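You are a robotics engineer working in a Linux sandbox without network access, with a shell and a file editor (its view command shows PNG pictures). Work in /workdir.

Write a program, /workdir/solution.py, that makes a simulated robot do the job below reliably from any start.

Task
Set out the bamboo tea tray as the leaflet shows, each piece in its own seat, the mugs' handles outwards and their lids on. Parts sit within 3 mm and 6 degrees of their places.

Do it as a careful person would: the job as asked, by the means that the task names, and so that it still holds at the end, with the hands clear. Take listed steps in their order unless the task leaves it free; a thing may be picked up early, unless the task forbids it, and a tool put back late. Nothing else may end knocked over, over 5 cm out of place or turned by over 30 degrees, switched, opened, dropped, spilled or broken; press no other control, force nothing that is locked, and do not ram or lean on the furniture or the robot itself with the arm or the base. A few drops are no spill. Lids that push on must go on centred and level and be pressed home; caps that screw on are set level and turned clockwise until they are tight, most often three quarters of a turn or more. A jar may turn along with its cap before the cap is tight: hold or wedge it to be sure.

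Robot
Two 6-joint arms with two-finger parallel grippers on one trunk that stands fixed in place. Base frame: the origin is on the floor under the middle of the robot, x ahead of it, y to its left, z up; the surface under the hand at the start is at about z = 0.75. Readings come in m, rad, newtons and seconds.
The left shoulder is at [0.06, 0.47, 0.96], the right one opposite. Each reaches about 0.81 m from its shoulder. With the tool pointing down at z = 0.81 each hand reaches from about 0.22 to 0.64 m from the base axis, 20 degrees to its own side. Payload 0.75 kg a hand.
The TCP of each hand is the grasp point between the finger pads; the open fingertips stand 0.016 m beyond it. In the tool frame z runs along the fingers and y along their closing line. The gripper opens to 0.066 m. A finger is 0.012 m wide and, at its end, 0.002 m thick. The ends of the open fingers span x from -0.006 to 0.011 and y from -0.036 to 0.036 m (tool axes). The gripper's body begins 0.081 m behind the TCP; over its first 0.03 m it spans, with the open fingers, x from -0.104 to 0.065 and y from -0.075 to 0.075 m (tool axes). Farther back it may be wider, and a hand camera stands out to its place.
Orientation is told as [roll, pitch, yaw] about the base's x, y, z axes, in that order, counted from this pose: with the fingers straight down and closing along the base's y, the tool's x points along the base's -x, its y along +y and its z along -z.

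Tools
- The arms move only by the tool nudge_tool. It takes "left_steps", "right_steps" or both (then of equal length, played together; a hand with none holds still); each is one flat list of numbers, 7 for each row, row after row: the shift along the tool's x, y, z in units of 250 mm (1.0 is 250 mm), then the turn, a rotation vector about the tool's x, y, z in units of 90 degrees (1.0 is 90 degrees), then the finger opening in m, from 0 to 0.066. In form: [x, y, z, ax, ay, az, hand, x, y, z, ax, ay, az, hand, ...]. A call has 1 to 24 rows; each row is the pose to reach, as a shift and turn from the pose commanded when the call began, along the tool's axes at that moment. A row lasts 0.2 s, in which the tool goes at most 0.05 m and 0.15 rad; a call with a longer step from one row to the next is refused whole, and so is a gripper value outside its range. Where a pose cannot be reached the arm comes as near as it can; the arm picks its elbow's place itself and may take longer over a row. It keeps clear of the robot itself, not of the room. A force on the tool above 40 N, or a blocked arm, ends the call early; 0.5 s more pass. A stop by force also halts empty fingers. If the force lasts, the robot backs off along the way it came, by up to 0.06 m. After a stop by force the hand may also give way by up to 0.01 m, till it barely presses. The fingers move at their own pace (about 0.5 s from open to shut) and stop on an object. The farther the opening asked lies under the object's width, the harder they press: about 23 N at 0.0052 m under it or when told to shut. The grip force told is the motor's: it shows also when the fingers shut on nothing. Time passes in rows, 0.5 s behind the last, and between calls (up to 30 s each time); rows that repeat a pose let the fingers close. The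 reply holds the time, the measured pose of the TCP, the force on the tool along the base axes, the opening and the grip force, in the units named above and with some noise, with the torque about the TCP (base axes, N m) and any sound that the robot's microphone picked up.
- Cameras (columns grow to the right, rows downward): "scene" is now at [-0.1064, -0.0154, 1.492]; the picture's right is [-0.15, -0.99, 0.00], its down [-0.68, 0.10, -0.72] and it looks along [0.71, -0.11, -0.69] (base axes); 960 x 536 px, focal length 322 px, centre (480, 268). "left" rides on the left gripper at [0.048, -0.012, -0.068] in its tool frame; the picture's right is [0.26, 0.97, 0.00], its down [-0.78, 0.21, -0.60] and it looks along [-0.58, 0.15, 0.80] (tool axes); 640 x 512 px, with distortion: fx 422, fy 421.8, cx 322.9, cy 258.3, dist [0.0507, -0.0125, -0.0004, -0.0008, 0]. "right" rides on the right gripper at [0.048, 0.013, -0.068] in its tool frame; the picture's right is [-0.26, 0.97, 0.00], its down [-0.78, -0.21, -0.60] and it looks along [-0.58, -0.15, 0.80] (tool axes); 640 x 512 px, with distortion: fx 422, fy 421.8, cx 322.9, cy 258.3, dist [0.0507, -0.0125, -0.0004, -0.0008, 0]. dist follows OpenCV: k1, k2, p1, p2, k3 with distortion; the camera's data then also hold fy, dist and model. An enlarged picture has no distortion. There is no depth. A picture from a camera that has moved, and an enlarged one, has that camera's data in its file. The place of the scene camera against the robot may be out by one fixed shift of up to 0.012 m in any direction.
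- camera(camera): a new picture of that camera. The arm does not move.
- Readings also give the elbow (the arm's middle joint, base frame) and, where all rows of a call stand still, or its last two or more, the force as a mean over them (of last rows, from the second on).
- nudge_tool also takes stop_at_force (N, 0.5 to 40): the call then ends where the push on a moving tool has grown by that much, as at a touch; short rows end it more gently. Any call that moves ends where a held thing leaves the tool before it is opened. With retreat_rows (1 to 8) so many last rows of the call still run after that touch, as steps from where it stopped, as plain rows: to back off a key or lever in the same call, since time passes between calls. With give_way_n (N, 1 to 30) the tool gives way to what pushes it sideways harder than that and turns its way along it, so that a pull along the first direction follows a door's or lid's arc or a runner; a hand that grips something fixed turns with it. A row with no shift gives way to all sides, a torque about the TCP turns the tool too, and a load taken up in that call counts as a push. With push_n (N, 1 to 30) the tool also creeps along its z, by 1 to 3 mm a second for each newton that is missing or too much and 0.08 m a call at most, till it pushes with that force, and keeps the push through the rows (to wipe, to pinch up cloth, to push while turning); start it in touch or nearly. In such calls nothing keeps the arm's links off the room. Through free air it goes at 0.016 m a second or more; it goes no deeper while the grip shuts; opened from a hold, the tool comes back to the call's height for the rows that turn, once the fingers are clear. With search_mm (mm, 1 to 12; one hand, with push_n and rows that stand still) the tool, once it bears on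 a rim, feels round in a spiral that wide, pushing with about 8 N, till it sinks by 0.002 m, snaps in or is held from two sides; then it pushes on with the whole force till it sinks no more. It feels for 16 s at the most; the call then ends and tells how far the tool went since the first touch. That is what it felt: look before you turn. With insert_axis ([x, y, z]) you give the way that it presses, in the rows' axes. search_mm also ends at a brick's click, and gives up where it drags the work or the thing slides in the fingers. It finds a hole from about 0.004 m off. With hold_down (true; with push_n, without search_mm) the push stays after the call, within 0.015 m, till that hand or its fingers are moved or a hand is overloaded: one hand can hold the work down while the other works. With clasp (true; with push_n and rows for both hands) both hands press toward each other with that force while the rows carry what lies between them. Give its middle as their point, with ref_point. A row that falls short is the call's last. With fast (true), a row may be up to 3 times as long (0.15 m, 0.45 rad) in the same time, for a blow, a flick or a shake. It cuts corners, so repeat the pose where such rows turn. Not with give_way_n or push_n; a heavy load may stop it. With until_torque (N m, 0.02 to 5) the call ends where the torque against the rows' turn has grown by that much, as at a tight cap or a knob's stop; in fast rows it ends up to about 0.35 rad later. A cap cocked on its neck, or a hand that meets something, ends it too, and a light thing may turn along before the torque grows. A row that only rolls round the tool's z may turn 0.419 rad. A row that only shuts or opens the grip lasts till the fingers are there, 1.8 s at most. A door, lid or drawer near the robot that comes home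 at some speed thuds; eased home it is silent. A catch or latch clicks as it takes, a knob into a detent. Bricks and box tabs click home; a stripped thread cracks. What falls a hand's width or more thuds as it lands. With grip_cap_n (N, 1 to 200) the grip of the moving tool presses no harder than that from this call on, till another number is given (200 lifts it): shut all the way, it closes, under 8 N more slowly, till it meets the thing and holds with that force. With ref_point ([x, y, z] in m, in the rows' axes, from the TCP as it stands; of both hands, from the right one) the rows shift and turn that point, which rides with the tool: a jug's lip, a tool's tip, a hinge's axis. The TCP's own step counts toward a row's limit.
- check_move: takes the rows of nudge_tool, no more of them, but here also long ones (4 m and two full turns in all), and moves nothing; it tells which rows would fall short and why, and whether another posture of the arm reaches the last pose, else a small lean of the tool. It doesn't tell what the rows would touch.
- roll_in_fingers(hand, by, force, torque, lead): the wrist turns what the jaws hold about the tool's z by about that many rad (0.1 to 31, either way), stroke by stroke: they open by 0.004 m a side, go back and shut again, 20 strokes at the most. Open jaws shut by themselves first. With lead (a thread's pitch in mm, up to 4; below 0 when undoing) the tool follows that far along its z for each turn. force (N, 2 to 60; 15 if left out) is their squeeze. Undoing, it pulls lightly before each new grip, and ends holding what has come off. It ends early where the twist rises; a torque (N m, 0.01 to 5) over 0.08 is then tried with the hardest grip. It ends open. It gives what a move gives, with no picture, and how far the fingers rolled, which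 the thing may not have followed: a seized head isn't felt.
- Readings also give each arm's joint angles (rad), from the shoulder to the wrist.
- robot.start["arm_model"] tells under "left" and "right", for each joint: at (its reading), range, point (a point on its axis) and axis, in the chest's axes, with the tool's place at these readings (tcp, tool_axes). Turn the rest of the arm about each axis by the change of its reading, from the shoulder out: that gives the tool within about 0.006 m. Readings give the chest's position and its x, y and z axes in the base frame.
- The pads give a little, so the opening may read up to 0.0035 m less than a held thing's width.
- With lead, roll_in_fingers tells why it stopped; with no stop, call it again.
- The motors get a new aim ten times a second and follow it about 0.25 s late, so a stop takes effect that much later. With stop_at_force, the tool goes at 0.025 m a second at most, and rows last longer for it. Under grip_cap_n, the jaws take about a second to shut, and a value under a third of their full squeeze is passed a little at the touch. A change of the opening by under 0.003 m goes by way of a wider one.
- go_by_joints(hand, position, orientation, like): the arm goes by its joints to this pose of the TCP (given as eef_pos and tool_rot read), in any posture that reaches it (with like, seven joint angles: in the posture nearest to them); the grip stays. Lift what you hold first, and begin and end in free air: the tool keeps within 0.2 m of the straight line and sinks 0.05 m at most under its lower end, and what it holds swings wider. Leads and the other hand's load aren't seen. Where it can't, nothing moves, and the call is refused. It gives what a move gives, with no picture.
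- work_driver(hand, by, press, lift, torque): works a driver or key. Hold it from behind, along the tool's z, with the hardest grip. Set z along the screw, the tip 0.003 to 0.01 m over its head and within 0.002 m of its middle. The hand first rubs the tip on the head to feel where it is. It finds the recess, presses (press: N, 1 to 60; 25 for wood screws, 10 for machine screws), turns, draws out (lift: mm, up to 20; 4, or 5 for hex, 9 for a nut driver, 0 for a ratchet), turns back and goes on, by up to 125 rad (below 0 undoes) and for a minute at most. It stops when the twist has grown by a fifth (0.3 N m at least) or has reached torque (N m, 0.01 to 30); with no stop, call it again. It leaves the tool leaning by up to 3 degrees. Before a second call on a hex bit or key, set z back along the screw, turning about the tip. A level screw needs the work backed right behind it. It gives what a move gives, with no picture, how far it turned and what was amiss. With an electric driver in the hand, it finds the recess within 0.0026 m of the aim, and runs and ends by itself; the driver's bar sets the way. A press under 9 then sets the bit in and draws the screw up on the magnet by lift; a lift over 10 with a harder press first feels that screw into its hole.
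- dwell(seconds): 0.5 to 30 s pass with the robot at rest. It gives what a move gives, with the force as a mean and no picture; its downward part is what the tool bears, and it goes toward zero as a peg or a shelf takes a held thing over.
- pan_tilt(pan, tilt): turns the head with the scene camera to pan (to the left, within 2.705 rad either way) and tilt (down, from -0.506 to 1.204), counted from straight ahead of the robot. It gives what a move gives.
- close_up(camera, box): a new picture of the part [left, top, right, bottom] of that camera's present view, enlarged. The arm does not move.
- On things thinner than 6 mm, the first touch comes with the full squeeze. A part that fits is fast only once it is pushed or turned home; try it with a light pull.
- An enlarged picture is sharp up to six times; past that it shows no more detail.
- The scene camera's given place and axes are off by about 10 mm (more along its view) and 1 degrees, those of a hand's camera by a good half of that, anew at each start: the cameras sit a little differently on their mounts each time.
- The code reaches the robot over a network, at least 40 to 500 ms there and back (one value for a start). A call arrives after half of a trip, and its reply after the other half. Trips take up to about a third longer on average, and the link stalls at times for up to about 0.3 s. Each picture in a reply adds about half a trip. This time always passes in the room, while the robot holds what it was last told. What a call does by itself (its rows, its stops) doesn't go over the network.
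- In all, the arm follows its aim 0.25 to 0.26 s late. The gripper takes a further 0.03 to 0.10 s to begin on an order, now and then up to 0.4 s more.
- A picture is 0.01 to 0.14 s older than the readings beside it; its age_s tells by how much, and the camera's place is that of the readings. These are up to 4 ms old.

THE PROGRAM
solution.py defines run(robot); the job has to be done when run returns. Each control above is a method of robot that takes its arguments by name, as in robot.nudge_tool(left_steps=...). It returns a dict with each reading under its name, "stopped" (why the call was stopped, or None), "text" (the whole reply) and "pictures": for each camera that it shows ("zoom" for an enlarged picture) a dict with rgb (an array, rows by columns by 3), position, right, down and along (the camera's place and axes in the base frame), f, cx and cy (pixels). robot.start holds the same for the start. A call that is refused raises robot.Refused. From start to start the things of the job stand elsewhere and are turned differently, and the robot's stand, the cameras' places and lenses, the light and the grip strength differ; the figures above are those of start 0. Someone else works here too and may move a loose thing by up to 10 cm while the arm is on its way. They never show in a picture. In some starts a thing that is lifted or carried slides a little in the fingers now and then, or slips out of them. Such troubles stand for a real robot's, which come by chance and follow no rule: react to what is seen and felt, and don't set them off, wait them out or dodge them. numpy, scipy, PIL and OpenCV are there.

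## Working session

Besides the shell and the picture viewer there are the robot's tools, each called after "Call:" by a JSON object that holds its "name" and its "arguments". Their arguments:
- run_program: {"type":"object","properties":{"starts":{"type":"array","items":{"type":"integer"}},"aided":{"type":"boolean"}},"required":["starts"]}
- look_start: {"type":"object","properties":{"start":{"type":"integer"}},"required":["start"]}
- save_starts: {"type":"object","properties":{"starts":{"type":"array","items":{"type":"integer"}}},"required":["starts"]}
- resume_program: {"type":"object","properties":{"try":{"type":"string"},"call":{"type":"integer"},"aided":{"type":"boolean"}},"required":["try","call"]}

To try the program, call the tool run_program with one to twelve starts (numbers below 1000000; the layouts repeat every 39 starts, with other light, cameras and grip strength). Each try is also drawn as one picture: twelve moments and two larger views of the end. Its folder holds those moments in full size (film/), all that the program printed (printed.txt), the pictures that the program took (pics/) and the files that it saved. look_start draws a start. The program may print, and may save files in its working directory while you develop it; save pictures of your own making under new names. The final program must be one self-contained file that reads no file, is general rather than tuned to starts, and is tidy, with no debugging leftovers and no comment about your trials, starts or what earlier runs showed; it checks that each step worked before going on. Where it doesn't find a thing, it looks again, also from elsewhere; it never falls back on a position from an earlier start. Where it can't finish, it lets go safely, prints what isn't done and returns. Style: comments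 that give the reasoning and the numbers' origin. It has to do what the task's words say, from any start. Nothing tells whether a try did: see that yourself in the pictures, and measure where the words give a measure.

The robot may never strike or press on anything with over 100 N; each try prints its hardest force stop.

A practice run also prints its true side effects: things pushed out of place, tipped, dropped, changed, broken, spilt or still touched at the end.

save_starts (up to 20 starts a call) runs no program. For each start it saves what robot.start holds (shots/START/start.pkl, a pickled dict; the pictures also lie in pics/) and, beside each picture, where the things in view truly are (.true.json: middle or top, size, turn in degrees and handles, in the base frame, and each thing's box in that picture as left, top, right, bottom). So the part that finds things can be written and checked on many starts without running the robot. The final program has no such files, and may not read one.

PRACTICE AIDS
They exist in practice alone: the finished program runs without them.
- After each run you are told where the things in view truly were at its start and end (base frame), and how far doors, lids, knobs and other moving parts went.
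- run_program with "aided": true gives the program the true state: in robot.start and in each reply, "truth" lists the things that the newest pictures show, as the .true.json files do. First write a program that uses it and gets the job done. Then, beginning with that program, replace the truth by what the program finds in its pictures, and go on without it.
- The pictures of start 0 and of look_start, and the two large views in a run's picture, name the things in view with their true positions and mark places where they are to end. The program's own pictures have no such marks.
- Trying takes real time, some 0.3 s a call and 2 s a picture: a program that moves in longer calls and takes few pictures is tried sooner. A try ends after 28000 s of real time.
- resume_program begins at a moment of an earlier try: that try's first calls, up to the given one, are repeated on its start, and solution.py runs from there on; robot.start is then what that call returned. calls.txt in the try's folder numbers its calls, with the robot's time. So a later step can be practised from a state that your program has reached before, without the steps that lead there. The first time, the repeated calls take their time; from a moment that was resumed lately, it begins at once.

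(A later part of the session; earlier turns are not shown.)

```bash
cd /workdir && cat src/k_route.py; cat exp/hooks.py exp/mode.py
```

```text
# --------------------------------------------------------------------------
# Routes.  A piece goes to its seat in one grip where one arm reaches both ends
# with it; else it is set down on the way, or passed from hand to hand.
# --------------------------------------------------------------------------

def other_side(side):
    return SIDES[1 - SIDES.index(side)]


class Seat:
    """A piece's place, given in the frame of what carries it.

    depth: how far above its place a piece first meets the seat's rim.
    slack: how far it may be off sideways and still go in.
    drops: heights over its place at which it may be let go, once the seat guides it.
    """

    def __init__(self, name, base, place, depth, slack, drops=(0,)):
        self.kind, self.base, self.place = KINDS[name], base, np.array(place) * MM
        self.depth, self.slack, self.drops = depth * MM, slack * MM, np.array(drops) * MM
        self.rot = turn(np.sign(place[1]) * np.pi / 2 * Z) if name == "mug" else np.eye(3)
        self.piece = None

    def carrier(self):
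        return self.base.piece if isinstance(self.base, Seat) else self.base

    def pose(self):
        base = self.carrier().pose
        if isinstance(self.base, Seat):
            base = self.base.kind.aligned(base, self.base.pose())
        return base @ pose_of(self.rot, self.place)

    def goals(self, route):
        """The poses in which a piece may be let go, their drops and their costs; none if something lies there."""
        likes, middle = self.kind.likes(), self.kind.mesh.middle
        core = middle + (self.kind.skin - middle) * [0.8, 0.8, 1]
        barred = route.terrain.headroom(shifted(self.pose(), self.depth * Z)[None], core)[0, 0] < -4 * MM
        drops = np.repeat(self.drops, len(likes))
        return (shifted(np.tile(self.pose() @ likes, (len(self.drops), 1, 1)), drops[:, None] * Z), drops,
                drops / (25 * MM) + (np.inf if barred else 0))

    def holds(self, piece):
        """Whether a piece is in this seat.

        A piece that is down in its seat cannot be over 2 mm off sideways, so the tests that count
        are those of height and angle.  They are well within the task's 3 mm and 6 degrees, except
        for slim pieces, which lean by up to 4 degrees in their holes.  A piece that has passed
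        is not taken out again for what may be the error of a distant look.
        """
        if not (piece.known and piece.kind is self.kind and self.carrier()):
            return False
        pose = self.pose()
        way = piece.middle - apply(pose, piece.mesh.middle)
        errors = np.array([np.linalg.norm(way[:2]) / (3.5 * MM), way[2] / (2.4 * MM), -way[2] / (6 * MM),
                           self.kind.apart(piece.pose, pose) / ((6.5 if self.kind.is_slim else 4) * DEG)])
        return errors.max() < (1.3 if piece is self.piece else 1)

    def lodge(self):
        """Ties its piece to the carrier.  A glimpse past other things can lead an estimate astray;
        that is undone here, and left for the last inspection to decide."""
        piece = self.piece
        if not self.holds(piece):
            piece.put(self.kind.aligned(self.pose(), piece.pose), piece.slack(1.5 * DEG, 0.8 * MM),
                      self.carrier())
        elif piece.parent is not self.carrier():
            piece.put(piece.pose, piece.slack(1.5 * DEG, 0.8 * MM), self.carrier())
        piece.lodged = True


class Aside:
    """Stands in for a seat where a piece only has to get out of the way: off the tray, and far from a point."""

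    depth = 0.0

    def __init__(self, point):
        self.point = point

    def goals(self, route):
        spots, costs = route.free_spots(400 if route.kind.spins else 80, route.kind.rests[:1])
        kept = ((np.linalg.norm(spots[:, :2, 3] - self.point[:2], axis=1) > 0.17)
                & (distances(route.scene.tray.kind.solids, apply(inv(route.scene.tray.pose), spots[:, :3, 3]))
                   > 20 * MM))
        spots = (spots[kept][:100, None] @ route.likes).reshape(-1, 4, 4)
        return spots, np.zeros(len(spots)), np.repeat(costs[kept][:100], len(route.likes))

    @staticmethod
    def holds(piece):
        return False


class Leg:
    """One carry: the arm, its grip, the piece's pose as planned and as gripped, and where to."""

    def __init__(self, cost, side, grips, origin, tool):
        self.cost, self.side, self.origin = cost, side, origin
        self.grip, self.width, self.opening = grips.poses[0], grips.widths[0], grips.openings[0]
        self.gripped, self.first_opening = tool @ inv(self.grip), self.opening
        self.target, self.drop, self.seated, self.taker = None, 0.0, False, None


class Route:
    RELAY, HANDOVER = 2.5, 3.0  # as much as a cramped and far-stretched grip costs

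    def __init__(self, scene, piece, seat, rng, without=()):
        self.scene, self.piece, self.seat, self.rng = scene, piece, seat, rng
        self.kind, self.grips = piece.kind, grips_of(piece.kind).shunning(piece.tried_grips)
        self.holder = next((arm for arm in scene.arms if arm.held is piece), None)
        if self.holder:  # its present grip comes first, and is the only one to start with
            self.grips = Grips([inv(piece.pose) @ self.holder.pose, *self.grips.poses],
                               [self.holder.width + PAD_GIVE, *self.grips.widths], [0, *self.grips.costs])
        self.terrain = Terrain(scene, [piece, *without])
        self.likes = self.kind.likes()
        self.goals, self.drops, self.goal_costs = seat.goals(self)
        self.spots, self.spot_costs = np.zeros((0, 4, 4)), np.zeros(0)

    def rate(self, side, grips, poses, rise):
        """The cost of each grip (columns) on the piece at each pose (rows)."""
        return self.rate_tools(side, poses[:, None] @ grips.poses, grips.openings, rise)

    def rate_tools(self, side, tools, openings, rise):
        cost = effort(side, tools, rise)
        for opening in np.unique(openings):
            chosen = np.isfinite(cost) & (openings == opening)
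            cost[chosen] += self.terrain.crowding(side, tools[chosen], opening)
        return cost

    def picks(self, stage):
        """Tool poses to start with (rows) for each grip (columns), their openings and each arm's costs.

        Closing fingers can also turn a loose piece a little, if they start wider apart.
        """
        grips, pose = self.grips, self.piece.pose
        if self.holder:
            costs = {side: np.full((1, len(grips.costs)), np.inf) for side in SIDES}
            costs[self.holder.side][0, 0] = 0
            return (pose @ grips.poses)[None], grips.openings[None], costs
        poses = pose @ self.likes
        if self.kind.name == "divider" and pose[2, 2] < 0.7:  # either end may go down
            poses = np.vstack([poses, poses @ self.kind.upended])
        turns = [0 * Z]
        if stage and not self.scene.is_held_fast(self.piece):
            light = self.kind.mass < 0.1
            swivels = light and bool(self.kind.spins or pose[2, 2] < 0.7)
            ways = [7 * X, 7 * Y] + [16 * Z] * swivels + [20 * X, 20 * Y] * (light and stage > 1)
            turns += [sign * way * DEG for way in ways for sign in (1, -1)]
        square = poses[:, None] @ grips.poses @ pose_of(pos=PAD)
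        tools = np.tile(square, (len(turns), 1, 1, 1))
        tools[..., :3, :3] = np.vstack([turn(way) @ square[..., :3, :3] for way in turns])
        tools = tools @ pose_of(pos=-PAD)
        angles = np.repeat(np.linalg.norm(turns, axis=1), len(poses))[:, None]
        openings = np.minimum(grips.openings + 8 * MM * (angles > 10 * DEG), WIDE_OPEN).round(4)
        extra = grips.costs + (angles > 0) + angles / (15 * DEG)
        return tools, openings, {side: self.rate_tools(side, tools, openings, 40 * MM) + extra
                                 for side in SIDES}

    def free_spots(self, count, rests):
        """Random poses in which the piece would lie level, with room around it."""
        terrain, found = self.terrain, []
        for rest in rests:
            rot, tries = upright_turn(rest), 2500
            skin = self.kind.skin @ rot.T
            foot = skin[skin[:, 2] < skin[:, 2].min() + 1.5 * MM]
            poses = np.tile(np.eye(4), (tries, 1, 1))
            poses[:, :3, :3] = about(2, self.rng.uniform(0, 2 * np.pi, tries))
            poses[:, :2, 3] = self.rng.normal([0.36, 0], [0.1, 0.14], (tries, 2))
            poses = poses[self.scene.open_ground.ravel()[terrain.cells(poses[:, :3, 3])]]
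            under = terrain.cells(spread_over(poses, foot))
            floor = terrain.levels[under, 0].max(axis=1)
            poses[:, 2, 3] = floor - skin[:, 2].min()
            room = terrain.headroom(poses, skin)
            # The foot may bridge a pocket, if it is borne near its edge in each of eight directions.
            outward = (foot - foot.mean(axis=0))[:, :2] @ circle(0, 0, 1, 8).T
            borne = (terrain.lows[under] > floor[:, None] - 1 * MM) @ (outward >= 0.7 * outward.max(axis=0))
            good = (borne.all(axis=1) & (floor < TABLE_Z + 17 * MM) & (room[:, 3] > -1 * MM)
                    & self.scene.open_ground.ravel()[under].all(axis=1))
            cost = 0.3 * (room[:, 4] < -1 * MM) + 1.5 * (rest[2] < 0.9) + self.scene.brink(poses[:, :3, 3])
            found += list(zip(poses[good] @ pose_of(rot), cost[good]))[:count]
        return (np.array([pose for pose, _ in found]).reshape(-1, 4, 4),
                np.array([cost for _, cost in found]))

    def to_seat(self, side, grips):
        return self.rate(side, grips, self.goals, self.seat.depth + 15 * MM) + self.goal_costs[:, None]

    def lay_relays(self, useful, rests, legs):
        """Picks spots on the way, each with the cost of going on from it in up to so many legs."""
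        spots, own = self.free_spots(120 if self.kind.spins else 25, rests)
        self.spots = (spots[:, None] @ self.likes).reshape(-1, 4, 4)
        grips = {side: self.grips.only(useful[side]) for side in SIDES}
        there = {side: self.rate(side, grips[side], self.spots, 40 * MM).reshape(
            len(spots), len(self.likes), len(useful[side])).min(axis=1) for side in SIDES}
        onward = {side: self.to_seat(side, grips[side]).min(axis=0) for side in SIDES}
        for _ in range(legs):
            costs = self.RELAY + own + np.hstack([there[side] + grips[side].costs + onward[side]
                                                  for side in SIDES]).min(axis=1, initial=np.inf)
            onward = {side: np.minimum(onward[side], (there[side] + costs[:, None]).min(
                axis=0, initial=np.inf)) for side in SIDES}
        kept = np.argsort(costs)[:min(np.isfinite(costs).sum(), 60)]
        self.spots = (spots[kept, None] @ self.likes).reshape(-1, 4, 4)
        self.spot_costs = np.repeat(costs[kept], len(self.likes))

    def onward(self, side, grips):
        """The cost of each way on (rows: goals, then spots) with each grip (columns)."""
        return np.vstack([self.to_seat(side, grips),
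                          self.rate(side, grips, self.spots, 40 * MM) + self.spot_costs[:, None]])

    def aim(self, leg, grip):
        """Sets a leg's target for a grip, and returns what is left of the route's cost."""
        costs = self.onward(leg.side, Grips([grip], [leg.width], [0]))[:, 0]
        row = np.argmin(costs)
        if np.isfinite(costs[row]):
            leg.seated = row < len(self.goals) and isinstance(self.seat, Seat)
            leg.drop = self.drops[row] if leg.seated else 0.0
            leg.target = shifted(np.vstack([self.goals, self.spots])[row], -leg.drop * Z)
        return costs[row]

    def offers(self, side):
        """Tool poses in which a hand holds a piece out to the other, with their costs."""
        toward = 1 if side == "right" else -1
        rots = [turn(toward * bearing * DEG * Z) @ turn(-lean * DEG * Y) @ FINGERS_DOWN
                @ turn(roll * DEG * Z) for bearing in (60, 90) for lean in (20, 40, 60)
                for roll in range(0, 360, 30)]
        # Well over the counter, so that a piece that slips is not lost.
        x = max(0.38, self.scene.home[0] - 0.15)
        tools = np.array([pose_of(rot, np.array([x, 0, z]) - rot @ PAD)
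                          for z in (0.88, 0.93) for rot in rots])
        costs = effort(side, tools) + 6 * (tools[:, 2, 3] - 0.88)
        costs[self.terrain.headroom(tools, hand_points(side, 0.03))[:, 4] < 20 * MM] = np.inf
        return tools[np.isfinite(costs)], costs[np.isfinite(costs)]

    def handover(self, side, giving, taking, limit):
        """The cheapest passing of the piece under a limit: its cost, both grips, and the poses."""
        grips, taker, best = self.grips, other_side(side), None
        offers, offer_costs = self.offers(side)
        takes = np.argsort(taking)[:min(np.isfinite(taking).sum(), 80)]
        spun = (self.likes[:, None] @ grips.poses[takes]).reshape(-1, 4, 4)
        takes = np.tile(takes, len(self.likes))
        for give in np.argsort(giving)[:60]:
            if giving[give] + taking.min() + self.HANDOVER + 0.5 > limit:
                break
            relative = inv(grips.poses[give]) @ spun
            near = np.flatnonzero((relative[:, 2, 2] < np.cos(65 * DEG)) & (np.linalg.norm(
                spread_over(relative, PAD[None])[:, 0] - PAD, axis=1) > 14 * MM))
            pieces = offers @ inv(grips.poses[give])
            lowest = self.terrain.headroom(pieces, self.kind.skin)[:, 4]
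            costs = (effort(taker, offers[:, None] @ relative[near]) + taking[takes[near]]
                     + np.where(lowest > 15 * MM, offer_costs, np.inf)[:, None]
                     + giving[give] + self.HANDOVER)
            solids = hand_solids(side, grips.openings[give])
            for column in np.argsort(costs.min(axis=0))[:25]:
                take, points = takes[near[column]], hand_points(taker, grips.openings[takes[near[column]]])
                if costs[:, column].min() >= limit:
                    break
                gap = distances(solids, apply(relative[near[column]], points)).min()
                if gap > 3 * MM:
                    tools = offers @ relative[near[column]]
                    total = costs[:, column] + 0.5 * (gap < 6 * MM) + np.where(
                        self.terrain.headroom(tools, points)[:, 4] > 20 * MM, 0, np.inf)
                    row = np.argmin(total)
                    if total[row] < limit:
                        limit = total[row]
                        best = limit, give, take, pieces[row], tools[row]
        return best

    def first_leg(self):
        """The first leg of the cheapest route, or None.  Longer routes are tried only at need."""
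        grips, best = self.grips, None
        if not np.isfinite(self.goal_costs).any():
            return None
        seat = {side: self.to_seat(side, grips).min(axis=0) + grips.costs for side in SIDES}

        def leg_for(cost, side, grip):
            row = np.argmin(picks[side][:, grip])
            leg = Leg(cost, side, grips.only([grip]), self.piece.pose, tools[row, grip])
            leg.first_opening = openings[row, grip]
            return leg

        for stage in range(3):
            tools, openings, picks = self.picks(stage)
            pick = {side: picks[side].min(axis=0) for side in SIDES}
            if stage:
                most = 30 if stage == 1 else 200
                useful = {side: np.unique(np.concatenate(
                    [np.argsort(cost)[:min(np.isfinite(cost).sum(), most)]
                     for cost in (pick[side], seat[side])]
                    + [self.rng.permutation(len(grips.costs))[:100 * (stage - 1)]])) for side in SIDES}
                if not self.kind.is_slim:
                    self.lay_relays(useful, self.kind.rests[:1 if stage == 1 else 3], stage)
            onward = {side: seat[side] - grips.costs for side in SIDES}
            best = None
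            for side in SIDES:
                if stage:
                    onward[side][useful[side]] = self.onward(side, grips.only(useful[side])).min(axis=0)
                total = pick[side] + onward[side]
                grip = np.argmin(total)
                if total[grip] < (best.cost if best else np.inf):
                    best = leg_for(total[grip], side, grip)
                    self.aim(best, best.grip)
            # Thin pieces do not stand by themselves; others are passed only as a last resort.
            for side in SIDES if stage > (not self.kind.is_slim) else ():
                taker = other_side(side)
                passed = self.handover(side, pick[side], onward[taker] + grips.costs,
                                       best.cost if best else 30)
                if passed:
                    cost, give, take, offered, taken = passed
                    best = leg_for(cost, side, give)
                    best.target, best.taker = offered, Leg(0, taker, grips.only([take]), offered, taken)
                    self.aim(best.taker, best.taker.grip)
            if best and best.cost < (3.5, 12, np.inf)[stage]:
                break
        return best


# ===== development hooks (not part of the final program) =====
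import pickle as _pk, time as _t, traceback as _tb, json as _js, glob as _gl
cv2.setNumThreads(1)
np.set_printoptions(precision=1, suppress=True, linewidth=200)
_S = dict(log=None, t=0.0, truth=None, job=None, pic=0, calls=0)
_TN = {'bamboo':'tray','infuser mug':'mug','tea infuser':'infuser','lid':'lid','spoon':'spoon','organiser':'organiser','divider':'divider','milk':'milk','breakfast':'red carton','masala':'yellow carton','mint':'green carton','sugar':'sugar stick','coffee':'coffee stick'}
def L(*a):
    if _S['log']: print('%6.1f c%d' % (_S['t'], _S['calls']), *a, file=_S['log'], flush=True)
class _Robot:
    def __init__(s, r): s.r = r; s.start = r.start; s.Refused = r.Refused
    def __getattr__(s, n):
        f = getattr(s.r, n)
        def g(**k):
            _S['calls'] += 1
            if _S['t'] > _S.get('limit', 1e9) or os.path.exists('/workdir/STOP'): raise SystemError('time limit')
            try: rep = f(**k)
            except s.Refused as e: L('REFUSED', n, str(e)[:200]); raise
            _S['t'] = rep.get('time', _S['t']); _S['truth'] = rep.get('truth', _S['truth']); _S['rep'] = rep
            if rep.get('stopped'): L('STOPPED', rep['stopped'])
            if n == 'nudge_tool':
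                extra = [l for l in rep['text'].split('\n') if not l.startswith(('left', 'right', 'time', 'chest', 'head'))]
                if extra: L('TEXT', ' | '.join(extra)[:300])
            return rep
        return g
def _wrap(cls, name, before=None, after=None):
    f = getattr(cls, name)
    def g(self, *a, **k):
        try: before and before(self, *a, **k)
        except Exception: L('HOOKFAIL', name, _tb.format_exc().splitlines()[-1])
        t0 = _t.process_time()
        try: r = f(self, *a, **k)
        except (Trouble, Rethink) as e:
            if not getattr(e, 'seen', 0): L('TROUBLE in' if isinstance(e, Trouble) else 'NOTE rethink in', name, e); e.seen = 1
            raise
        _S['dt'] = _t.process_time() - t0
        try: after and after(self, r, *a, **k)
        except Exception: L('HOOKFAIL', name, _tb.format_exc().splitlines()[-1])
        return r
    setattr(cls, name, g)
def _short(t): return ''.join(w[:3] for w in t.name.split())
def _state(sc): return dict(things=[(t.name, t.known, t.pose.copy()) for t in sc.boards + sc.pieces], home=sc.home)
def _after_observe(sc, res, view):
    _S['pic'] += 1
    if not hasattr(view, 'tag'): return
    L('  see', view.tag, ' '.join('%s:%.2f%s' % (_short(t), t.fit.presence, '' if x else '!') for t, x in res.items() if x is not None))
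    with open('looks.pkl', 'ab') as f:
        _pk.dump(dict(_state(sc), tag=view.tag, cam=view.pose.copy(), arms=[(a.side, a.pose.copy(), a.width, a.linkage.places.copy()) for a in sc.arms]), f)
def _tag(self, v, *a, **k): v.tag = '%d_%s%s' % (_S['calls'], getattr(self, 'side', ''), 'zoom' if a and a[0] is not None else '')
def _tilt(T): return np.degrees(np.arccos(np.clip(-T[2, 2], -1, 1)))
def _legtext(l):
    return '%s cost %.1f w%.0f pad%s lean %.0f>%.0f %s' % (l.side, l.cost, l.width * 1e3, apply(l.grip, PAD) * 1e3, _tilt(l.gripped @ l.grip), _tilt(l.target @ l.grip),
        ('HAND ' + _legtext(l.taker)) if l.taker else 'seat drop %.0f' % (l.drop * 1e3) if l.seated else 'relay %s' % (l.target[:3, 3] * 1e3))
def _toseat():
    c = _S.get('carry'); P = c.seat.pose()
    return six_of(inv(P) @ c.piece.kind.aligned(c.piece.pose, P)) * [57.3, 57.3, 57.3, 1e3, 1e3, 1e3]
def _after_check(self, r, arm, piece, *a, **k):
    o = ''
    c = _S.get('carry'); leg = _S.get('leg')
    if c and c.piece is piece and leg:
        if arm.held and leg.side == arm.side: o += ' inhand %s' % (six_of(inv(leg.grip) @ c.grip_now(arm, leg)) * [57.3, 57.3, 57.3, 1e3, 1e3, 1e3])
        if leg.seated and c.seat.carrier() and (arm.held or piece.parent is not None): o += ' toseat %s' % _toseat()
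    L(' check', piece.name, r, '%.2f' % getattr(getattr(piece, 'fit', None), 'presence', -1), o, _truth(piece))
def _truth(piece):
    if not _S['truth']: return ''
    c = [t for t in _S['truth'] if any(k in t['name'] and v == piece.name for k, v in _TN.items())]
    if not c: return ''
    t = min(c, key=lambda t: np.linalg.norm(np.array(t['centre']) - piece.middle))
    return 'est-true %s tilt %.0f/%s' % ((piece.middle - t['centre']) * 1e3, np.degrees(np.arccos(piece.pose[2, 2])), t['tilt'])
def _after_move(arm, r, path, pace, free=True):
    T = arm.linkage.at(path[-1])[0]
    L('   move %s pace %.1f miss %s dq %s F %s w %.1f' % (arm.side[0], pace * 1e3, arm.miss(T) * 1e3, (path[-1] - arm.joints) * 1e3, np.array(_S['rep'][arm.side + '_wrist_force']), arm.width * 1e3))
def _dump(sc, name): _pk.dump(dict(_state(sc), clutter=sc.clutter[::3, ::3], suspected=sc.suspected[::3, ::3], ground=sc.open_ground[::3, ::3], cam=sc.camera.pose), open(name, 'wb'))
def _after_survey(self, r):
    sc = self.scene
    L('SURVEY missing', [t.name for t in sc.boards + sc.pieces if not t.known], 'cpu %.0f' % _S['dt'])
    if not _S.get('surveyed'): _dump(sc, 'survey.pkl')
    _dump(sc, 'last_survey.pkl')
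    _S['surveyed'] = 1
def _before_carry(self, leg):
    _S['carry'] = self; _S['leg'] = leg
    L('CARRY', self.piece.name, self.piece.middle * 1e3, 'tilt %.0f' % np.degrees(np.arccos(self.piece.pose[2, 2])), 'seat', getattr(self.seat, 'place', np.zeros(3)) * 1e3, _legtext(leg), 'cpu %.0f' % _t.process_time())
def _before_leg(self, leg, n):
    if leg is not _S['leg'] and leg is not _S['leg'].taker: L('NOTE new leg', _legtext(leg))
    _S['leg'] = leg; L(' ' + n)
def _after_settle(arm, r, *a, **k):
    if arm.held and _S['leg'].seated: L('  settled', arm.held.name, _toseat())
def _after_review(job, r):
    now = [bool(s.piece) for s in job.seats]
    if now != _S.get('seated'): L('SEATED', ''.join('#' if x else '.' for x in now))
    _S['seated'] = now
_wrap(Scene, 'observe', after=_after_observe)
_wrap(Scene, 'follow_fingers', after=lambda s, f, v, a: L('NOTE fingers', f))
_wrap(Scene, 'enter', after=lambda s, r, v, t, f, *a: L('  found', t.name, '%.2f' % f.merit, t.middle * 1e3, 'tilt %.0f' % np.degrees(np.arccos(t.pose[2, 2])), _truth(t)))
_wrap(Scene, 'refind', after=lambda s, r, v, p: L('  refind', p.name, r, 'cpu %.1f' % _S['dt']))
_wrap(Scene, 'refind_held', after=lambda s, r, v, p: L('NOTE refind_held', p.name, r))
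_rp = Scene.read_print
def _read_print(view, piece, others):
    z = piece.pose[:3, 2].copy(); _rp(view, piece, others)
    if z @ piece.pose[:3, 2] < 0: L('NOTE upended', piece.name)
Scene.read_print = staticmethod(_read_print)
_wrap(Arm, 'view', after=_tag); _wrap(Eyes, 'zoom', after=_tag)
_wrap(Arm, 'move', after=_after_move); _wrap(Arm, 'settle', after=_after_settle)
_wrap(Arm, 'set_fingers', after=lambda a, r, o: L('   fingers %s asked %.1f read %.1f' % (a.side[0], o * 1e3, a.width * 1e3)))
_wrap(Eyes, 'check', after=_after_check); _wrap(Eyes, 'survey', after=_after_survey)
_wrap(Eyes, 'glance', after=lambda s, r: L('  glance' if r else 'NOTE glance', r, [t.name for t in s.scene.things() if t.misses], 'cpu %.1f' % _S['dt']))
_wrap(Carry, 'run', before=_before_carry)
_wrap(Carry, 'stroke', after=lambda c, h, arm, leg, goal, aside=0: L('  STROKE', c.piece.name, 'goal %.1f got %.1f' % (goal * 1e3, h * 1e3), _toseat(), 'bend %.2f wrist %.2f' % (arm.joints[2] - 0.196, arm.joints[4])))
_wrap(Moves, 'post_watcher', after=lambda m, a, *k: L('  watcher', a and a.pose[:3, 3] * 1e3, 'cpu %.1f' % _S['dt']))
_wrap(Job, 'next_route', after=lambda s, r, seats: L('plan cpu %.1f' % _S['dt'], 'NO ROUTE %s' % [x.kind.name for x in seats] if not r else ''))
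_wrap(Job, 'inspect', before=lambda s: L('NOTE inspect'), after=lambda s, v: L('NOTE votes', ' '.join('%s%+d' % (x.kind.name[:3], v[x]) for x in s.seats)))
_wrap(Job, 'draw_tray_nearer', after=lambda s, r: L('NOTE tray', (s.scene.tray.pose[:3, 3] - s.scene.home) * 1e3))
_wrap(Job, 'set_down', before=lambda s, a: L('NOTE set_down', a.held.name))
_wrap(Job, 'clearing_route', after=lambda s, r, seats: L('NOTE clearing', r and r[0].piece.name, 'cpu %.1f' % _S['dt']))
_wrap(Scene, 'weigh_ends', after=lambda s, r, v, p: L('NOTE ends', p.name, '%.2f' % (r[0] @ p.pose[:3, 2]), _truth(p)))
_wrap(Job, 'uncovering_route', after=lambda s, r, seats: L('NOTE uncovering', r and r[0].piece.name))
_wrap(Moves, 'look_for', after=lambda s, r, p: L('NOTE look_for', p.name, r))
def _b_handle(s, v, m, o): _S['mugpose'] = m.pose.copy(), m.oriented
def _a_handle(s, r, v, m, o):
    a = np.degrees(turn_angle(_S['mugpose'][0], m.pose))
    if a > 2 or m.oriented != _S['mugpose'][1]: L('NOTE handle' if a > 8 else '  handle', 'turned %.1f' % a, m.oriented)
_wrap(Scene, 'read_handle', before=_b_handle, after=_a_handle)
_wrap(Job, 'recover', before=lambda s: L('RECOVER'))
_wrap(Job, 'review', after=_after_review)
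_wrap(Job, 'begin', after=lambda s, r: _dump(s.scene, 'calibrated.pkl'))
_wrap(Moves, 'hunt', before=lambda s, w: L('NOTE hunt', [p.name for p in w if not p.known]))
_wrap(Job, '__init__', after=lambda s, *a: _S.update(job=s))
for _n in ('pick', 'pass_over', 'put_down'): _wrap(Carry, _n, before=lambda s, leg, n=_n: _before_leg(s, leg, n))
_run = run
def run(robot):
    _S['log'] = open('log.txt', 'w')
    try:
        exec(open('/workdir/exp/mode.py').read(), globals())
        mode(_Robot(robot))
    except Exception:
        L(_tb.format_exc()); print(_tb.format_exc().splitlines()[-1])
    L('END cpu %.0f' % _t.process_time())
def mode(robot):
    _S['limit'] = 3200
    _run(robot)
```

```bash
cd /workdir && cat src/j_grips.py src/g_search.py
```

```text
# --------------------------------------------------------------------------
# Grips, and the room that a hand needs.
# --------------------------------------------------------------------------

def grip_sites(name):
    """Where a piece can be held: point, closing axis, width, depth (all mm) and a cost.

    The depth is how far the fingertips go beyond the point.  Sites cost more the farther
    they lie from the middle of the weight, or the less they leave to hold on to.
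    """
    if "stick" in name:
        return [((0, 0, z), X, 12, 3.5, cost)
                for z, cost in ((73, 0), (62, 0.1), (52, 0.4), (42, 0.6), (30, 1))]
    if "carton" in name:
        return ([((0, y, z), X, 27, 5, abs(y) / 40 + cost)
                 for y in (0, 11, -11) for z, cost in ((50, 0), (57, 0.3), (32, 0.3))]
                + [((0, 0, z), Y, 43, 5, cost) for z, cost in ((50, 0.1), (57, 0.4), (32, 0.3))])
    if name == "mug":
        # Too wide for the jaws, it is pinched by its wall, clear of the handle; see on_wall.
        # Toppled with its rim out of reach, it is held across its body, short of the widest place.
        return ([((0, 0, z), turn(angle * DEG * Z) @ X, 4, 3, cost)
                 for angle in range(40, 321, 20) for z, cost in ((73, 0), (77.5, 0.8))]
                + [(turn(angle * DEG * Z) @ (9.5, 0, z), turn(angle * DEG * Z) @ Y, 63, 0, cost)
                   for angle in range(90, 271, 15) for z, cost in ((36, 7), (24, 8))])
    return {
        "divider": [((x, 0, z), Y, 3.5, 5, abs(x) / 30 + (45 - z) / 40)
                    for x in (0, 8, -8) for z in (45, 34, 22)]
                   + [((0, y, 26), X, 34, 3, 2) for y in (1.5, -1.5)],
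        "organiser": [((0, y, 28), X, 42, 5, abs(y) / 50) for y in (0, 25, -25, 50, -50)]
                     + [((x, 0, 31), X, 6, 5, 0.8) for x in (18, -18)]
                     + [((0, y, 32), Y, 4, 5, 1.5) for y in (75, -75)],
        "tray": [((x, 0, 15), Y, 31.4, 2, 0) for x in (-88, -60)],
        "milk": [((0, 0, 25.5), X, 39, 7, 0), ((0, 0, 9), X, 31, 3, 1.5)],
        "spoon": [((0, 0, 9), Y, 5.7, 4, 0), ((13, 0, 8.5), Y, 5.3, 3, 0.3), ((-16, 0, 7), Y, 7, 3, 0.5),
                  ((0, 0, 9), Y, 5.7, 1.8, 1.5), ((-16, 0, 7), Y, 7, 1.5, 2), ((-34, 0, 4.7), Y, 8.3, 2, 2.5)],
        "infuser": [((0, 0, 60), X, 56, 3.5, 0), ((0, 0, 61), X, 56, 2, 0.5),
                    ((0, 0, 28), X, 52, 4, 1.5)],
        "lid": [((0, 0, 19), X, 16, 4, 0), ((0, 0, 21), X, 16, 3, 0.2), ((0, 0, 8), X, 60, 3, 2)],
    }[name]


FINGER_GAP = 5 * MM  # on each side of a piece; several times the error of a looked-at grip
BODY_POINTS = {side: HANDS[side].surface_points(11 * MM) for side in SIDES}


@functools.cache
def finger_points(opening):
    """Points on both fingers at an opening: dense on the slim ends, sparse on the roots."""
    sections = np.array(FINGER)
    points = []
    for z in (17.2, 14, 10, 5, 0, -6, -12, -20, -28, -37, -47):
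        a, b, inner, outer = (np.interp(z, sections[:, 0], column) for column in sections.T[1:])
        points += [(x, y, z) for x in np.linspace(a, b, 3 if z > -10 else 5) for y in (inner, outer)]
    points += list(itertools.product(*(np.linspace(low, high, count) for low, high, count
                                       in zip(*FINGER_ROOT, (5, 2, 2)))))
    points = np.array(points) * MM + opening / 2 * Y
    return np.vstack([points, points * [1, -1, 1]])


def hand_points(side, opening):
    return np.vstack([finger_points(opening), BODY_POINTS[side]])


def hand_solids(side, opening):
    """Boxes around a hand; the tapering fingers are taken in short lengths."""
    sections, half = np.array(FINGER), opening / 2 / MM
    blocks = [FINGER_ROOT]
    for low, high in itertools.pairwise((-47, -30, -15, -5, 4, 11, 17.2)):
        a, b, _, outer = (np.interp(low, sections[:, 0], column) for column in sections.T[1:])
        blocks.append(((a, 0, low), (b, outer, high)))
    corners = [(np.array(pair) + half * Y) * [1, sign, 1] for pair in blocks for sign in (1, -1)]
    corners += HAND_BLOCKS + [np.array(CAMERA_BLOCK) * [1, 1 if side == "right" else -1, 1]]
    return [box(np.min(pair, axis=0), np.max(pair, axis=0)) for pair in corners]


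def spread_over(poses, points):
    """Points carried by each of many poses."""
    return points @ np.swapaxes(poses[..., :3, :3], -1, -2) + poses[..., None, :3, 3]


class Grips:
    """Tool poses in a piece's frame, with the width between the pads and a cost for each."""

    def __init__(self, poses, widths, costs):
        self.poses, self.widths, self.costs = np.array(poses), np.array(widths), np.array(costs)
        self.openings = np.minimum(self.widths + 2 * FINGER_GAP, WIDE_OPEN).round(4)

    def only(self, chosen):
        return Grips(self.poses[chosen], self.widths[chosen], self.costs[chosen])

    def shunning(self, tried):
        """The same grips, dearer within some 30 degrees and 15 mm of those tried in vain."""
        costs = self.costs.copy()
        for pose in tried:
            change = (self.poses - pose)[:, :3]
            costs += 1.5 * np.exp(-2 * np.sum(change[..., :3] ** 2, axis=(1, 2))
                                  - np.sum((change @ np.append(PAD, 1) / (15 * MM)) ** 2, axis=1))
        return Grips(self.poses, self.widths, costs)


def on_wall(pose, outward):
    """Moves a grip from the mug's axis to its wall: the pose, and what the wall's curve adds to its width.

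    Leaning fingers span a chord of the rim, which is centred here.  The shares of the chord's
    bulge are from fitting the fingers' shape to the wall.
    """
    points, sideways = apply(pose, finger_points(0.0)), np.cross(Z, outward)
    chord = points[points[:, 2] < 85 * MM] @ sideways
    bulge = np.ptp(chord) ** 2 / (8 * 30 * MM)
    shift = (31.6 * MM - 0.45 * bulge) * outward - 0.4 * (chord.max() + chord.min()) * sideways
    return shifted(pose, shift), 0.6 * bulge


@functools.cache
def grips_of(kind):
    """Every site with every lean about its closing axis, as far as the piece leaves room."""
    found = []
    for point, axis, width, depth, cost in grip_sites(kind.name):
        # For a piece that is alike when turned half round, half the leans say all.
        for lean, sign in itertools.product(range(-170 if kind.spins == 1 else 0, 181, 10), (1, -1)):
            along = turn(lean * DEG * axis) @ -Z
            rot = np.column_stack([np.cross(sign * axis, along), sign * axis, along])
            pose = pose_of(rot, (point - rot @ [PAD[0] / MM, 0, FINGER[-1][0] - depth]) * MM)
            pose, extra = on_wall(pose, axis) if kind.name == "mug" and width < 7 else (pose, 0.0)
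            held = round(width * MM + extra, 3 if extra else 4)
            deepest = 5 * MM if kind.is_board else 1 * MM  # a board's solids leave out its grooves
            if (extra < 4 * MM
                    and distances(kind.solids, apply(pose, finger_points(held))).min() > -deepest
                    and distances(kind.solids, apply(pose, BODY_POINTS["left"])).min() > 5 * MM):
                found.append((pose, held, cost + 0.3 * (extra / MM) ** 2))
    return Grips(*zip(*found))


def effort(side, tools, rise=0.0):
    """The cost of tool poses to an arm; infinite unless it reaches them, also lifted by rise."""
    joints, spare = joints_for(side, tools)
    if rise:
        wrist = tools[..., :3, 3] - WRIST_TO_TCP * tools[..., :3, 2] + rise * Z - SHOULDER[side]
        spare = np.minimum(spare, ARM_SPAN - np.linalg.norm(wrist, axis=-1))
    # The limits leave room for the joints' offsets.  With the elbow or the wrist nearly
    # straight, the arm follows small steps badly.
    within = np.all((joints > [-1.9, -1.2, 0.3, -1.9, 0.3, -2.85])
                    & (joints < [1.9, 1.185, 2.8, 1.9, 1.85, 2.85]), axis=-1) & (spare > 5 * MM)
    lean = np.arccos(np.clip(-tools[..., 2, 2], -1, 1))
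    cost = (0.7 * lean ** 2 + 2.5 * np.maximum(1 - spare / (45 * MM), 0) ** 2
            + np.maximum((joints[..., 1] - 1.12) / 0.065, 0) ** 2
            + np.maximum(1.5 - joints[..., 4] / 0.45, 0) ** 2
            + 0.02 * joints[..., 5] ** 2 + 0.05 * joints[..., 3] ** 2
            + 0.4 * np.maximum(-tools[..., 2, 0], 0))  # from below, the camera sees less
    return np.where(within & (lean < 85 * DEG), cost, np.inf)


class Terrain:
    """The heights of all that stands on the counter.  What is free here is free from above."""

    CELL = 2 * MM
    CORNER, SHAPE = np.array([-0.1, -0.9]), (540, 900)
    MARGINS = (0, 1, 2, 4, 9)  # in cells

    def __init__(self, scene, without=()):
        self.heights = np.full(self.SHAPE, TABLE_Z, np.float32)
        faces = []
        for thing in scene.things():
            if thing not in without:
                corners = apply(thing.pose, thing.mesh.points)[thing.mesh.triangles]
                faces.append(corners[thing.mesh.normals @ thing.pose[2, :3] > 0.02])
        faces = np.vstack(faces)
        tops = faces[:, :, 2].max(axis=1)
        outlines = np.round(16 * (faces[:, :, :2] - self.CORNER) / self.CELL).astype(np.int32)
        for face in np.argsort(tops):
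            cv2.fillConvexPoly(self.heights, outlines[face, :, ::-1].copy(), tops[face], cv2.LINE_8, 4)
        # The narrow margins bar a grip, the wide ones only cost; so they get what is merely suspected.
        self.levels = np.stack([
            cv2.dilate(np.maximum(self.heights, scene.clutter if margin < 4 else scene.suspected),
                       cv2.getStructuringElement(cv2.MORPH_ELLIPSE, (2 * margin + 1,) * 2)).ravel()
            for margin in self.MARGINS], axis=1)
        self.lows = cv2.erode(self.heights, np.ones((5, 5))).ravel()  # the lowest within 4 mm

    @classmethod
    def cells(cls, points):
        index = ((points[..., :2] - cls.CORNER) / cls.CELL + 0.5).astype(int)
        return (index[..., 0].clip(0, cls.SHAPE[0] - 1) * cls.SHAPE[1]
                + index[..., 1].clip(0, cls.SHAPE[1] - 1))

    def headroom(self, poses, points):
        """How high some points are over the terrain widened by 0, 2, 4, 8 and 18 mm (n x 5)."""
        out = [np.zeros((0, self.levels.shape[1]))]
        for first in range(0, len(poses), 200):
            world = spread_over(poses[first:first + 200], points).astype(np.float32)
            out.append((world[..., 2:] - self.levels[self.cells(world)]).min(axis=1))
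        return np.vstack(out)

    def crowding(self, side, tools, opening):
        """The cost of a hand's nearness to things; infinite where it would touch."""
        cost = np.full(len(tools), np.inf)
        fingers = self.headroom(tools, finger_points(opening))
        free = (fingers[:, 0] > -0.7 * MM) & (fingers[:, 1] > -2 * MM)  # tips may graze the floor
        body = self.headroom(tools[free], BODY_POINTS[side])
        near = ((fingers[free, 2:4] < -1 * MM) @ [0.8, 0.3] + 0.3 * (fingers[free, 0] < 1 * MM)
                + (body[:, 3:] < [8 * MM, 15 * MM]) @ [0.7, 0.2])
        cost[free] = np.where(body[:, 2] > 4 * MM, near, np.inf)
        return cost


# --------------------------------------------------------------------------
# Finding things whose place is not known.  Colour tells where to try, outlines
# of the ways a thing can lie are slid over these spots, and the best are fitted.
# --------------------------------------------------------------------------

# Each paint's two hue numbers and their scatter, measured inside fitted outlines.
# The first three are the backdrop, by which a camera's colour cast is judged.
HUES = {COUNTER: (0.26, 0.06, 0.06, 0.025), BAMBOO: (0.49, 0.11, 0.08, 0.03),
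        FELT: (-0.28, 0.06, 0.05, 0.025), WOOD: (0.60, -0.035, 0.2, 0.04),
        CHINA: (0.02, 0.03, 0.10, 0.025), FOIL: (-0.66, 0.03, 0.12, 0.04),
        RED: (0.74, -0.32, 0.18, 0.08), YELLOW: (0.92, 0.35, 0.15, 0.07),
        GREEN: (-0.05, 0.46, 0.12, 0.10)}
# Leans in degrees, each with the number of directions to try it in: upright,
# then lying or propped on a mat's edge, then propped on anything.
LEANS = ([(0, 1)], [(0, 1), (16, 6)], [(32, 9), (50, 12)])


@functools.cache
def stances(kind, stage):
    """The orientations to try for a thing at a stage of the search."""
    if kind.is_board:
        return [turn(a * Z) for a in np.arange(-30, 31, 3) * DEG]
    step = min(13 * MM / kind.mesh.radius, 20 * DEG) * (1.5 if stage == 2 else 1.0)
    yaws = np.linspace(0, 2 * np.pi, 2 * round(np.pi / step), endpoint=False)
    found = {}
    for rest, (lean, count) in itertools.product(kind.rests[:1 if stage == 0 else 9], LEANS[stage]):
        for way, yaw in itertools.product(np.arange(count) * 2 * np.pi / count, yaws):
            rot = turn(lean * DEG * (turn(way * Z) @ X)) @ turn(yaw * Z) @ upright_turn(rest)
            if kind.spins == 0 or kind.twins:
                key = 4 * rot[:, 2]
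            elif kind.name in ("spoon", "organiser"):  # a long thing's roll hardly shows
                key = np.concatenate([rest, 7 * rot[:, kind.spins - 1]])
            else:
                key = 4 * np.concatenate([np.outer(axis, axis).ravel() for axis in rot.T])
            found.setdefault(tuple(np.round(key, 0) + 0.0), rot)
    return list(found.values())


def silhouette(view, bodies):
    """The pixels that some bodies cover."""
    mask = np.zeros(view.size[::-1], np.uint8)
    for body in bodies:
        points, triangles = apply(body.pose, body.mesh.points), body.mesh.triangles
        corners = np.round(view.pixels(points).clip(-9e3, 9e3)).astype(np.int32)[triangles]
        shown = (view.local(points)[triangles, 2].min(axis=1) > 0.003) & np.all(
            (corners.max(axis=1) >= 0) & (corners.min(axis=1) < view.size), axis=1)
        for triangle in corners[shown]:
            cv2.fillConvexPoly(mask, triangle, 1)
    return mask


def widened(mask, pixels):
    return cv2.dilate(mask, np.ones((2 * pixels + 1,) * 2, np.uint8))


class Search:
    """One picture, made ready for looking for things in it."""

    WAYS = 8  # directions of edges

    def __init__(self, view, scene):
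        self.view, self.scene = view, scene
        light, hue = brightness_and_hue(log_colour(cv2.GaussianBlur(view.soft, (0, 0), 0.5)))
        grid = np.moveaxis(np.indices(view.size // 4), 0, -1).swapaxes(0, 1) * 4 + 1.5
        foot, top = (view.on_level(grid, TABLE_Z + z) for z in (0, 70 * MM))
        area = scene.on_counter(foot) | scene.on_counter(top) & (foot[..., 0] > top[..., 0] - 0.1)
        area &= view.rays(grid) @ view.pose[2, :3] < 0
        self.free = cv2.resize(area.astype(np.uint8), view.size, interpolation=cv2.INTER_NEAREST) > 0
        self.cover([body for body in scene.bodies() if body not in scene.boards])
        self.explained = np.zeros(self.free.shape, np.uint8)
        for board in scene.boards:
            if board.known:
                u, v = np.round(Edges(view, board, [], 2.0, 3000).pixels).astype(int).T
                self.explained[v, u] = 1
        self.explained = widened(self.explained, 2)
        hue = (hue - self.colour_cast(hue[self.free][::7])).astype(np.float32)
        near = np.array([1 / (1 + ((hue[..., 0] - a) / wide) ** 2 / 3
                              + ((hue[..., 1] - b) / narrow) ** 2 / 3) ** 4
                         for a, b, wide, narrow in HUES.values()])
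        self.paints = dict(zip(HUES, (near / (near.sum(axis=0) + 0.005)).astype(np.float16)))
        layers = np.dstack([light, 1.6 * hue]).astype(np.float32)
        dx, dy = (cv2.Sobel(layers, cv2.CV_32F, k, 1 - k) / 4 for k in (1, 0))
        steps = np.array([np.sum((float(np.cos(a)) * dx + float(np.sin(a)) * dy) ** 2, axis=-1)
                          for a in np.arange(self.WAYS) * np.pi / self.WAYS])
        strongest = steps.max(axis=0) + 1e-9
        self.steps = (255 * (steps / strongest) ** 4 * strongest / (strongest + 0.07 ** 2)).astype(np.uint8)

    @staticmethod
    def colour_cast(hues):
        """The least shift that brings the most pixels onto the backdrop's hues."""
        counts = np.histogram2d(*hues.T, bins=(200, 100), range=((-1, 1), (-0.5, 0.5)))[0]
        counts = np.sqrt(cv2.GaussianBlur(counts, (0, 0), 1.5, sigmaY=3) / max(len(hues), 1))
        i, j = np.mgrid[-22:23, -12:13]
        score = sum(counts[i + round(100 * a) + 100, j + round(100 * b) + 50]
                    for a, b, _, _ in list(HUES.values())[:3]) * np.exp(-(i ** 2 + j ** 2) / 900)
        return (np.array([i.flat[score.argmax()], j.flat[score.argmax()]]) + 0.5) / 100

    def cover(self, bodies):
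        self.free &= widened(silhouette(self.view, bodies), 1) == 0

    def paint_of(self, colours):
        return sum(self.paints[colour].astype(np.float32) for colour in colours) * self.free

    def painted(self, kind, pose):
        """How much more of a thing's colour there is inside its outline than just outside."""
        inside = silhouette(self.view, [Body(kind.mesh, pose)])
        around = (widened(inside, 5) > widened(inside, 2)) & self.free
        paint, shown = self.paint_of(kind.colours), (inside > 0) & self.free
        return (paint[shown].sum() / max(shown.sum(), 0.3 * inside.sum(), 1)
                - paint[around].sum() / max(around.sum(), 1))

    def spots(self, kind, most):
        """Pixels about which there is much of a thing's colour, each with its promise."""
        view = self.view
        scale = view.focal / np.linalg.norm(view.on_level(view.centre, TABLE_Z + kind.mesh.middle[2])
                                            - view.pose[:3, 3])
        shrink = max(1.0, scale * kind.girth / 6)
        reach = scale * kind.mesh.radius / shrink
        for colour in kind.colours:
            paint = cv2.resize(self.paint_of([colour]), None, fx=1 / shrink, fy=1 / shrink,
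                               interpolation=cv2.INTER_AREA)
            # Colour that goes on far beyond the thing's size belongs to something larger.
            paint = (cv2.GaussianBlur(paint, (0, 0), 0.25 * scale * kind.girth / shrink)
                     - (not kind.is_board) * cv2.GaussianBlur(paint, (0, 0), reach))
            for _ in range(most):
                _, top, _, at = cv2.minMaxLoc(paint)
                if top < 0.13:
                    break
                cv2.circle(paint, at, round(reach), 0, -1)
                pixel = np.minimum((np.array(at) + 0.5) * shrink, view.size - 1)
                whole = view.inside(pixel, 0.7 * reach * shrink)
                yield top * (1.0 if whole else 0.5) * (1.0 if colour == kind.colours[0] else 0.6), pixel

    def resting(self, kind, rot, pixel):
        """The pose in which a thing lies on what is under it, with its middle at a pixel."""
        middle = rot @ kind.mesh.middle
        height = TABLE_Z + middle[2] - (kind.skin @ rot[2]).min()
        height -= self.scene.gap(kind, pose_of(rot, self.view.on_level(pixel, height) - middle))
        return pose_of(rot, self.view.on_level(pixel, height) - middle)

    def guesses(self, kind, spot, stage):
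        """The best few poses about a spot, by how their outlines and colour suit the picture."""
        view = self.view
        level = self.resting(kind, np.eye(3), spot)
        radius = view.focal * kind.mesh.radius / view.local(apply(level, kind.mesh.middle))[2]
        pitch, half = max(radius / 22, 1.0), 56  # a window about the spot, one cell per pitch
        width = 2 * half + 1
        warp = np.column_stack([pitch * np.eye(2), spot - half * pitch])

        def window(image):
            cut = cv2.warpAffine(image, warp, (width, width),
                                 flags=cv2.INTER_NEAREST | cv2.WARP_INVERSE_MAP)
            return cv2.GaussianBlur(cut.astype(np.float32), (0, 0), 0.8)

        def cells(points):
            return (np.round((view.pixels(points) - spot) / pitch).clip(-35, 35).astype(int)
                    + half) @ [1, width]

        steps = np.ravel([window(widened(step, round(pitch / 2))) for step in self.steps]) / 255
        paint = window(self.paint_of(kind.colours)).ravel()
        shifts = np.array([(u, v) for u in range(-20, 21) for v in range(-20, 21)
                           if u * u + v * v < 400 and (u + v) % 2 == 0])
        moves, inner, scored = shifts @ [1, width], kind.skin[::len(kind.skin) // 30], []
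        for rot in stances(kind, stage):
            middle = rot @ kind.mesh.middle
            height = level[2, 3] + middle[2] - (kind.skin @ rot[2]).min()
            pose = pose_of(rot, view.on_level(spot, height) - middle)
            points, normals = outline_points(view, Body(kind.mesh, pose), 2.0, 70)
            if len(points) > 10:
                ways = np.round(np.arctan2(normals[:, 1], normals[:, 0]) * self.WAYS / np.pi)
                edge = cells(points) + ways.astype(int) % self.WAYS * width ** 2
                score = (steps[edge[:, None] + moves].mean(axis=0)
                         + 0.5 * paint[cells(apply(pose, inner))[:, None] + moves].mean(axis=0))
                scored.append((score.max(), rot, spot + pitch * shifts[score.argmax()]))
        scored.sort(key=lambda entry: -entry[0])
        chosen = [(rot, pixel) for _, rot, pixel in scored if rot[2, 2] > 0.9][:1]
        for _, rot, pixel in scored:
            if len(chosen) < 2 + 2 * stage and all(kind.apart(rot, r) > 25 * DEG for r, _ in chosen):
                chosen.append((rot, pixel))
        return [self.resting(kind, rot, pixel) for rot, pixel in chosen]

    def tried(self, kind, pose, prior):
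        """A fit, with a merit that also asks for the right colour and for room to lie there."""
        link = np.linalg.solve(twist_map(pose), self.view.camera.sway())
        if not self.scene.tray.known:  # till then the camera's own place is in doubt too
            prior = prior + link @ self.scene.belief.cov @ link.T
        fit = Fit(self.view, kind.mesh, pose, prior, self.scene.bodies())
        fit.view, fit.merit = self.view, 0.0
        if fit.support > 0.3 and self.scene.has_room(kind, fit.pose):
            u, v = np.round(fit.pixels).clip(0, self.view.size - 1).astype(int).T
            fresh = 1 - np.average(self.explained[v, u], weights=fit.confirmed)
            whole = self.view.inside(self.view.pixels(apply(fit.pose, kind.skin))).mean()
            fit.merit = fit.support * np.prod(np.clip(
                [self.painted(kind, fit.pose) / kind.plain, 0.55 + fit.count / fit.total,
                 1.4 * fresh, 0.1 + whole + 0.4 * kind.is_board], 0, 1))
        return fit

    def best(self, kind, spot, stage):
        """The fit about a spot that explains the most of the picture's edges."""
        prior = spreads(7 * DEG, 3 * MM, kind.mesh.middle)
        if kind.is_board:
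            prior = spreads([0.005, 0.005, 0.04], [8 * MM, 8 * MM, 2 * MM])
        elif stage == 0:
            prior = spreads(np.array([1.5, 1.5, 7]) * DEG, np.array([3, 3, 1.5]) * MM, kind.mesh.middle)
        fits = [self.tried(kind, pose, prior) for pose in self.guesses(kind, spot, stage)]
        best = max(fits, key=Fit.evidence, default=None)
        if best and best.merit > 0.45:
            fits += [self.tried(kind, best.pose @ twin, prior) for twin in kind.twins]
        return max(fits, key=Fit.evidence, default=None)
```

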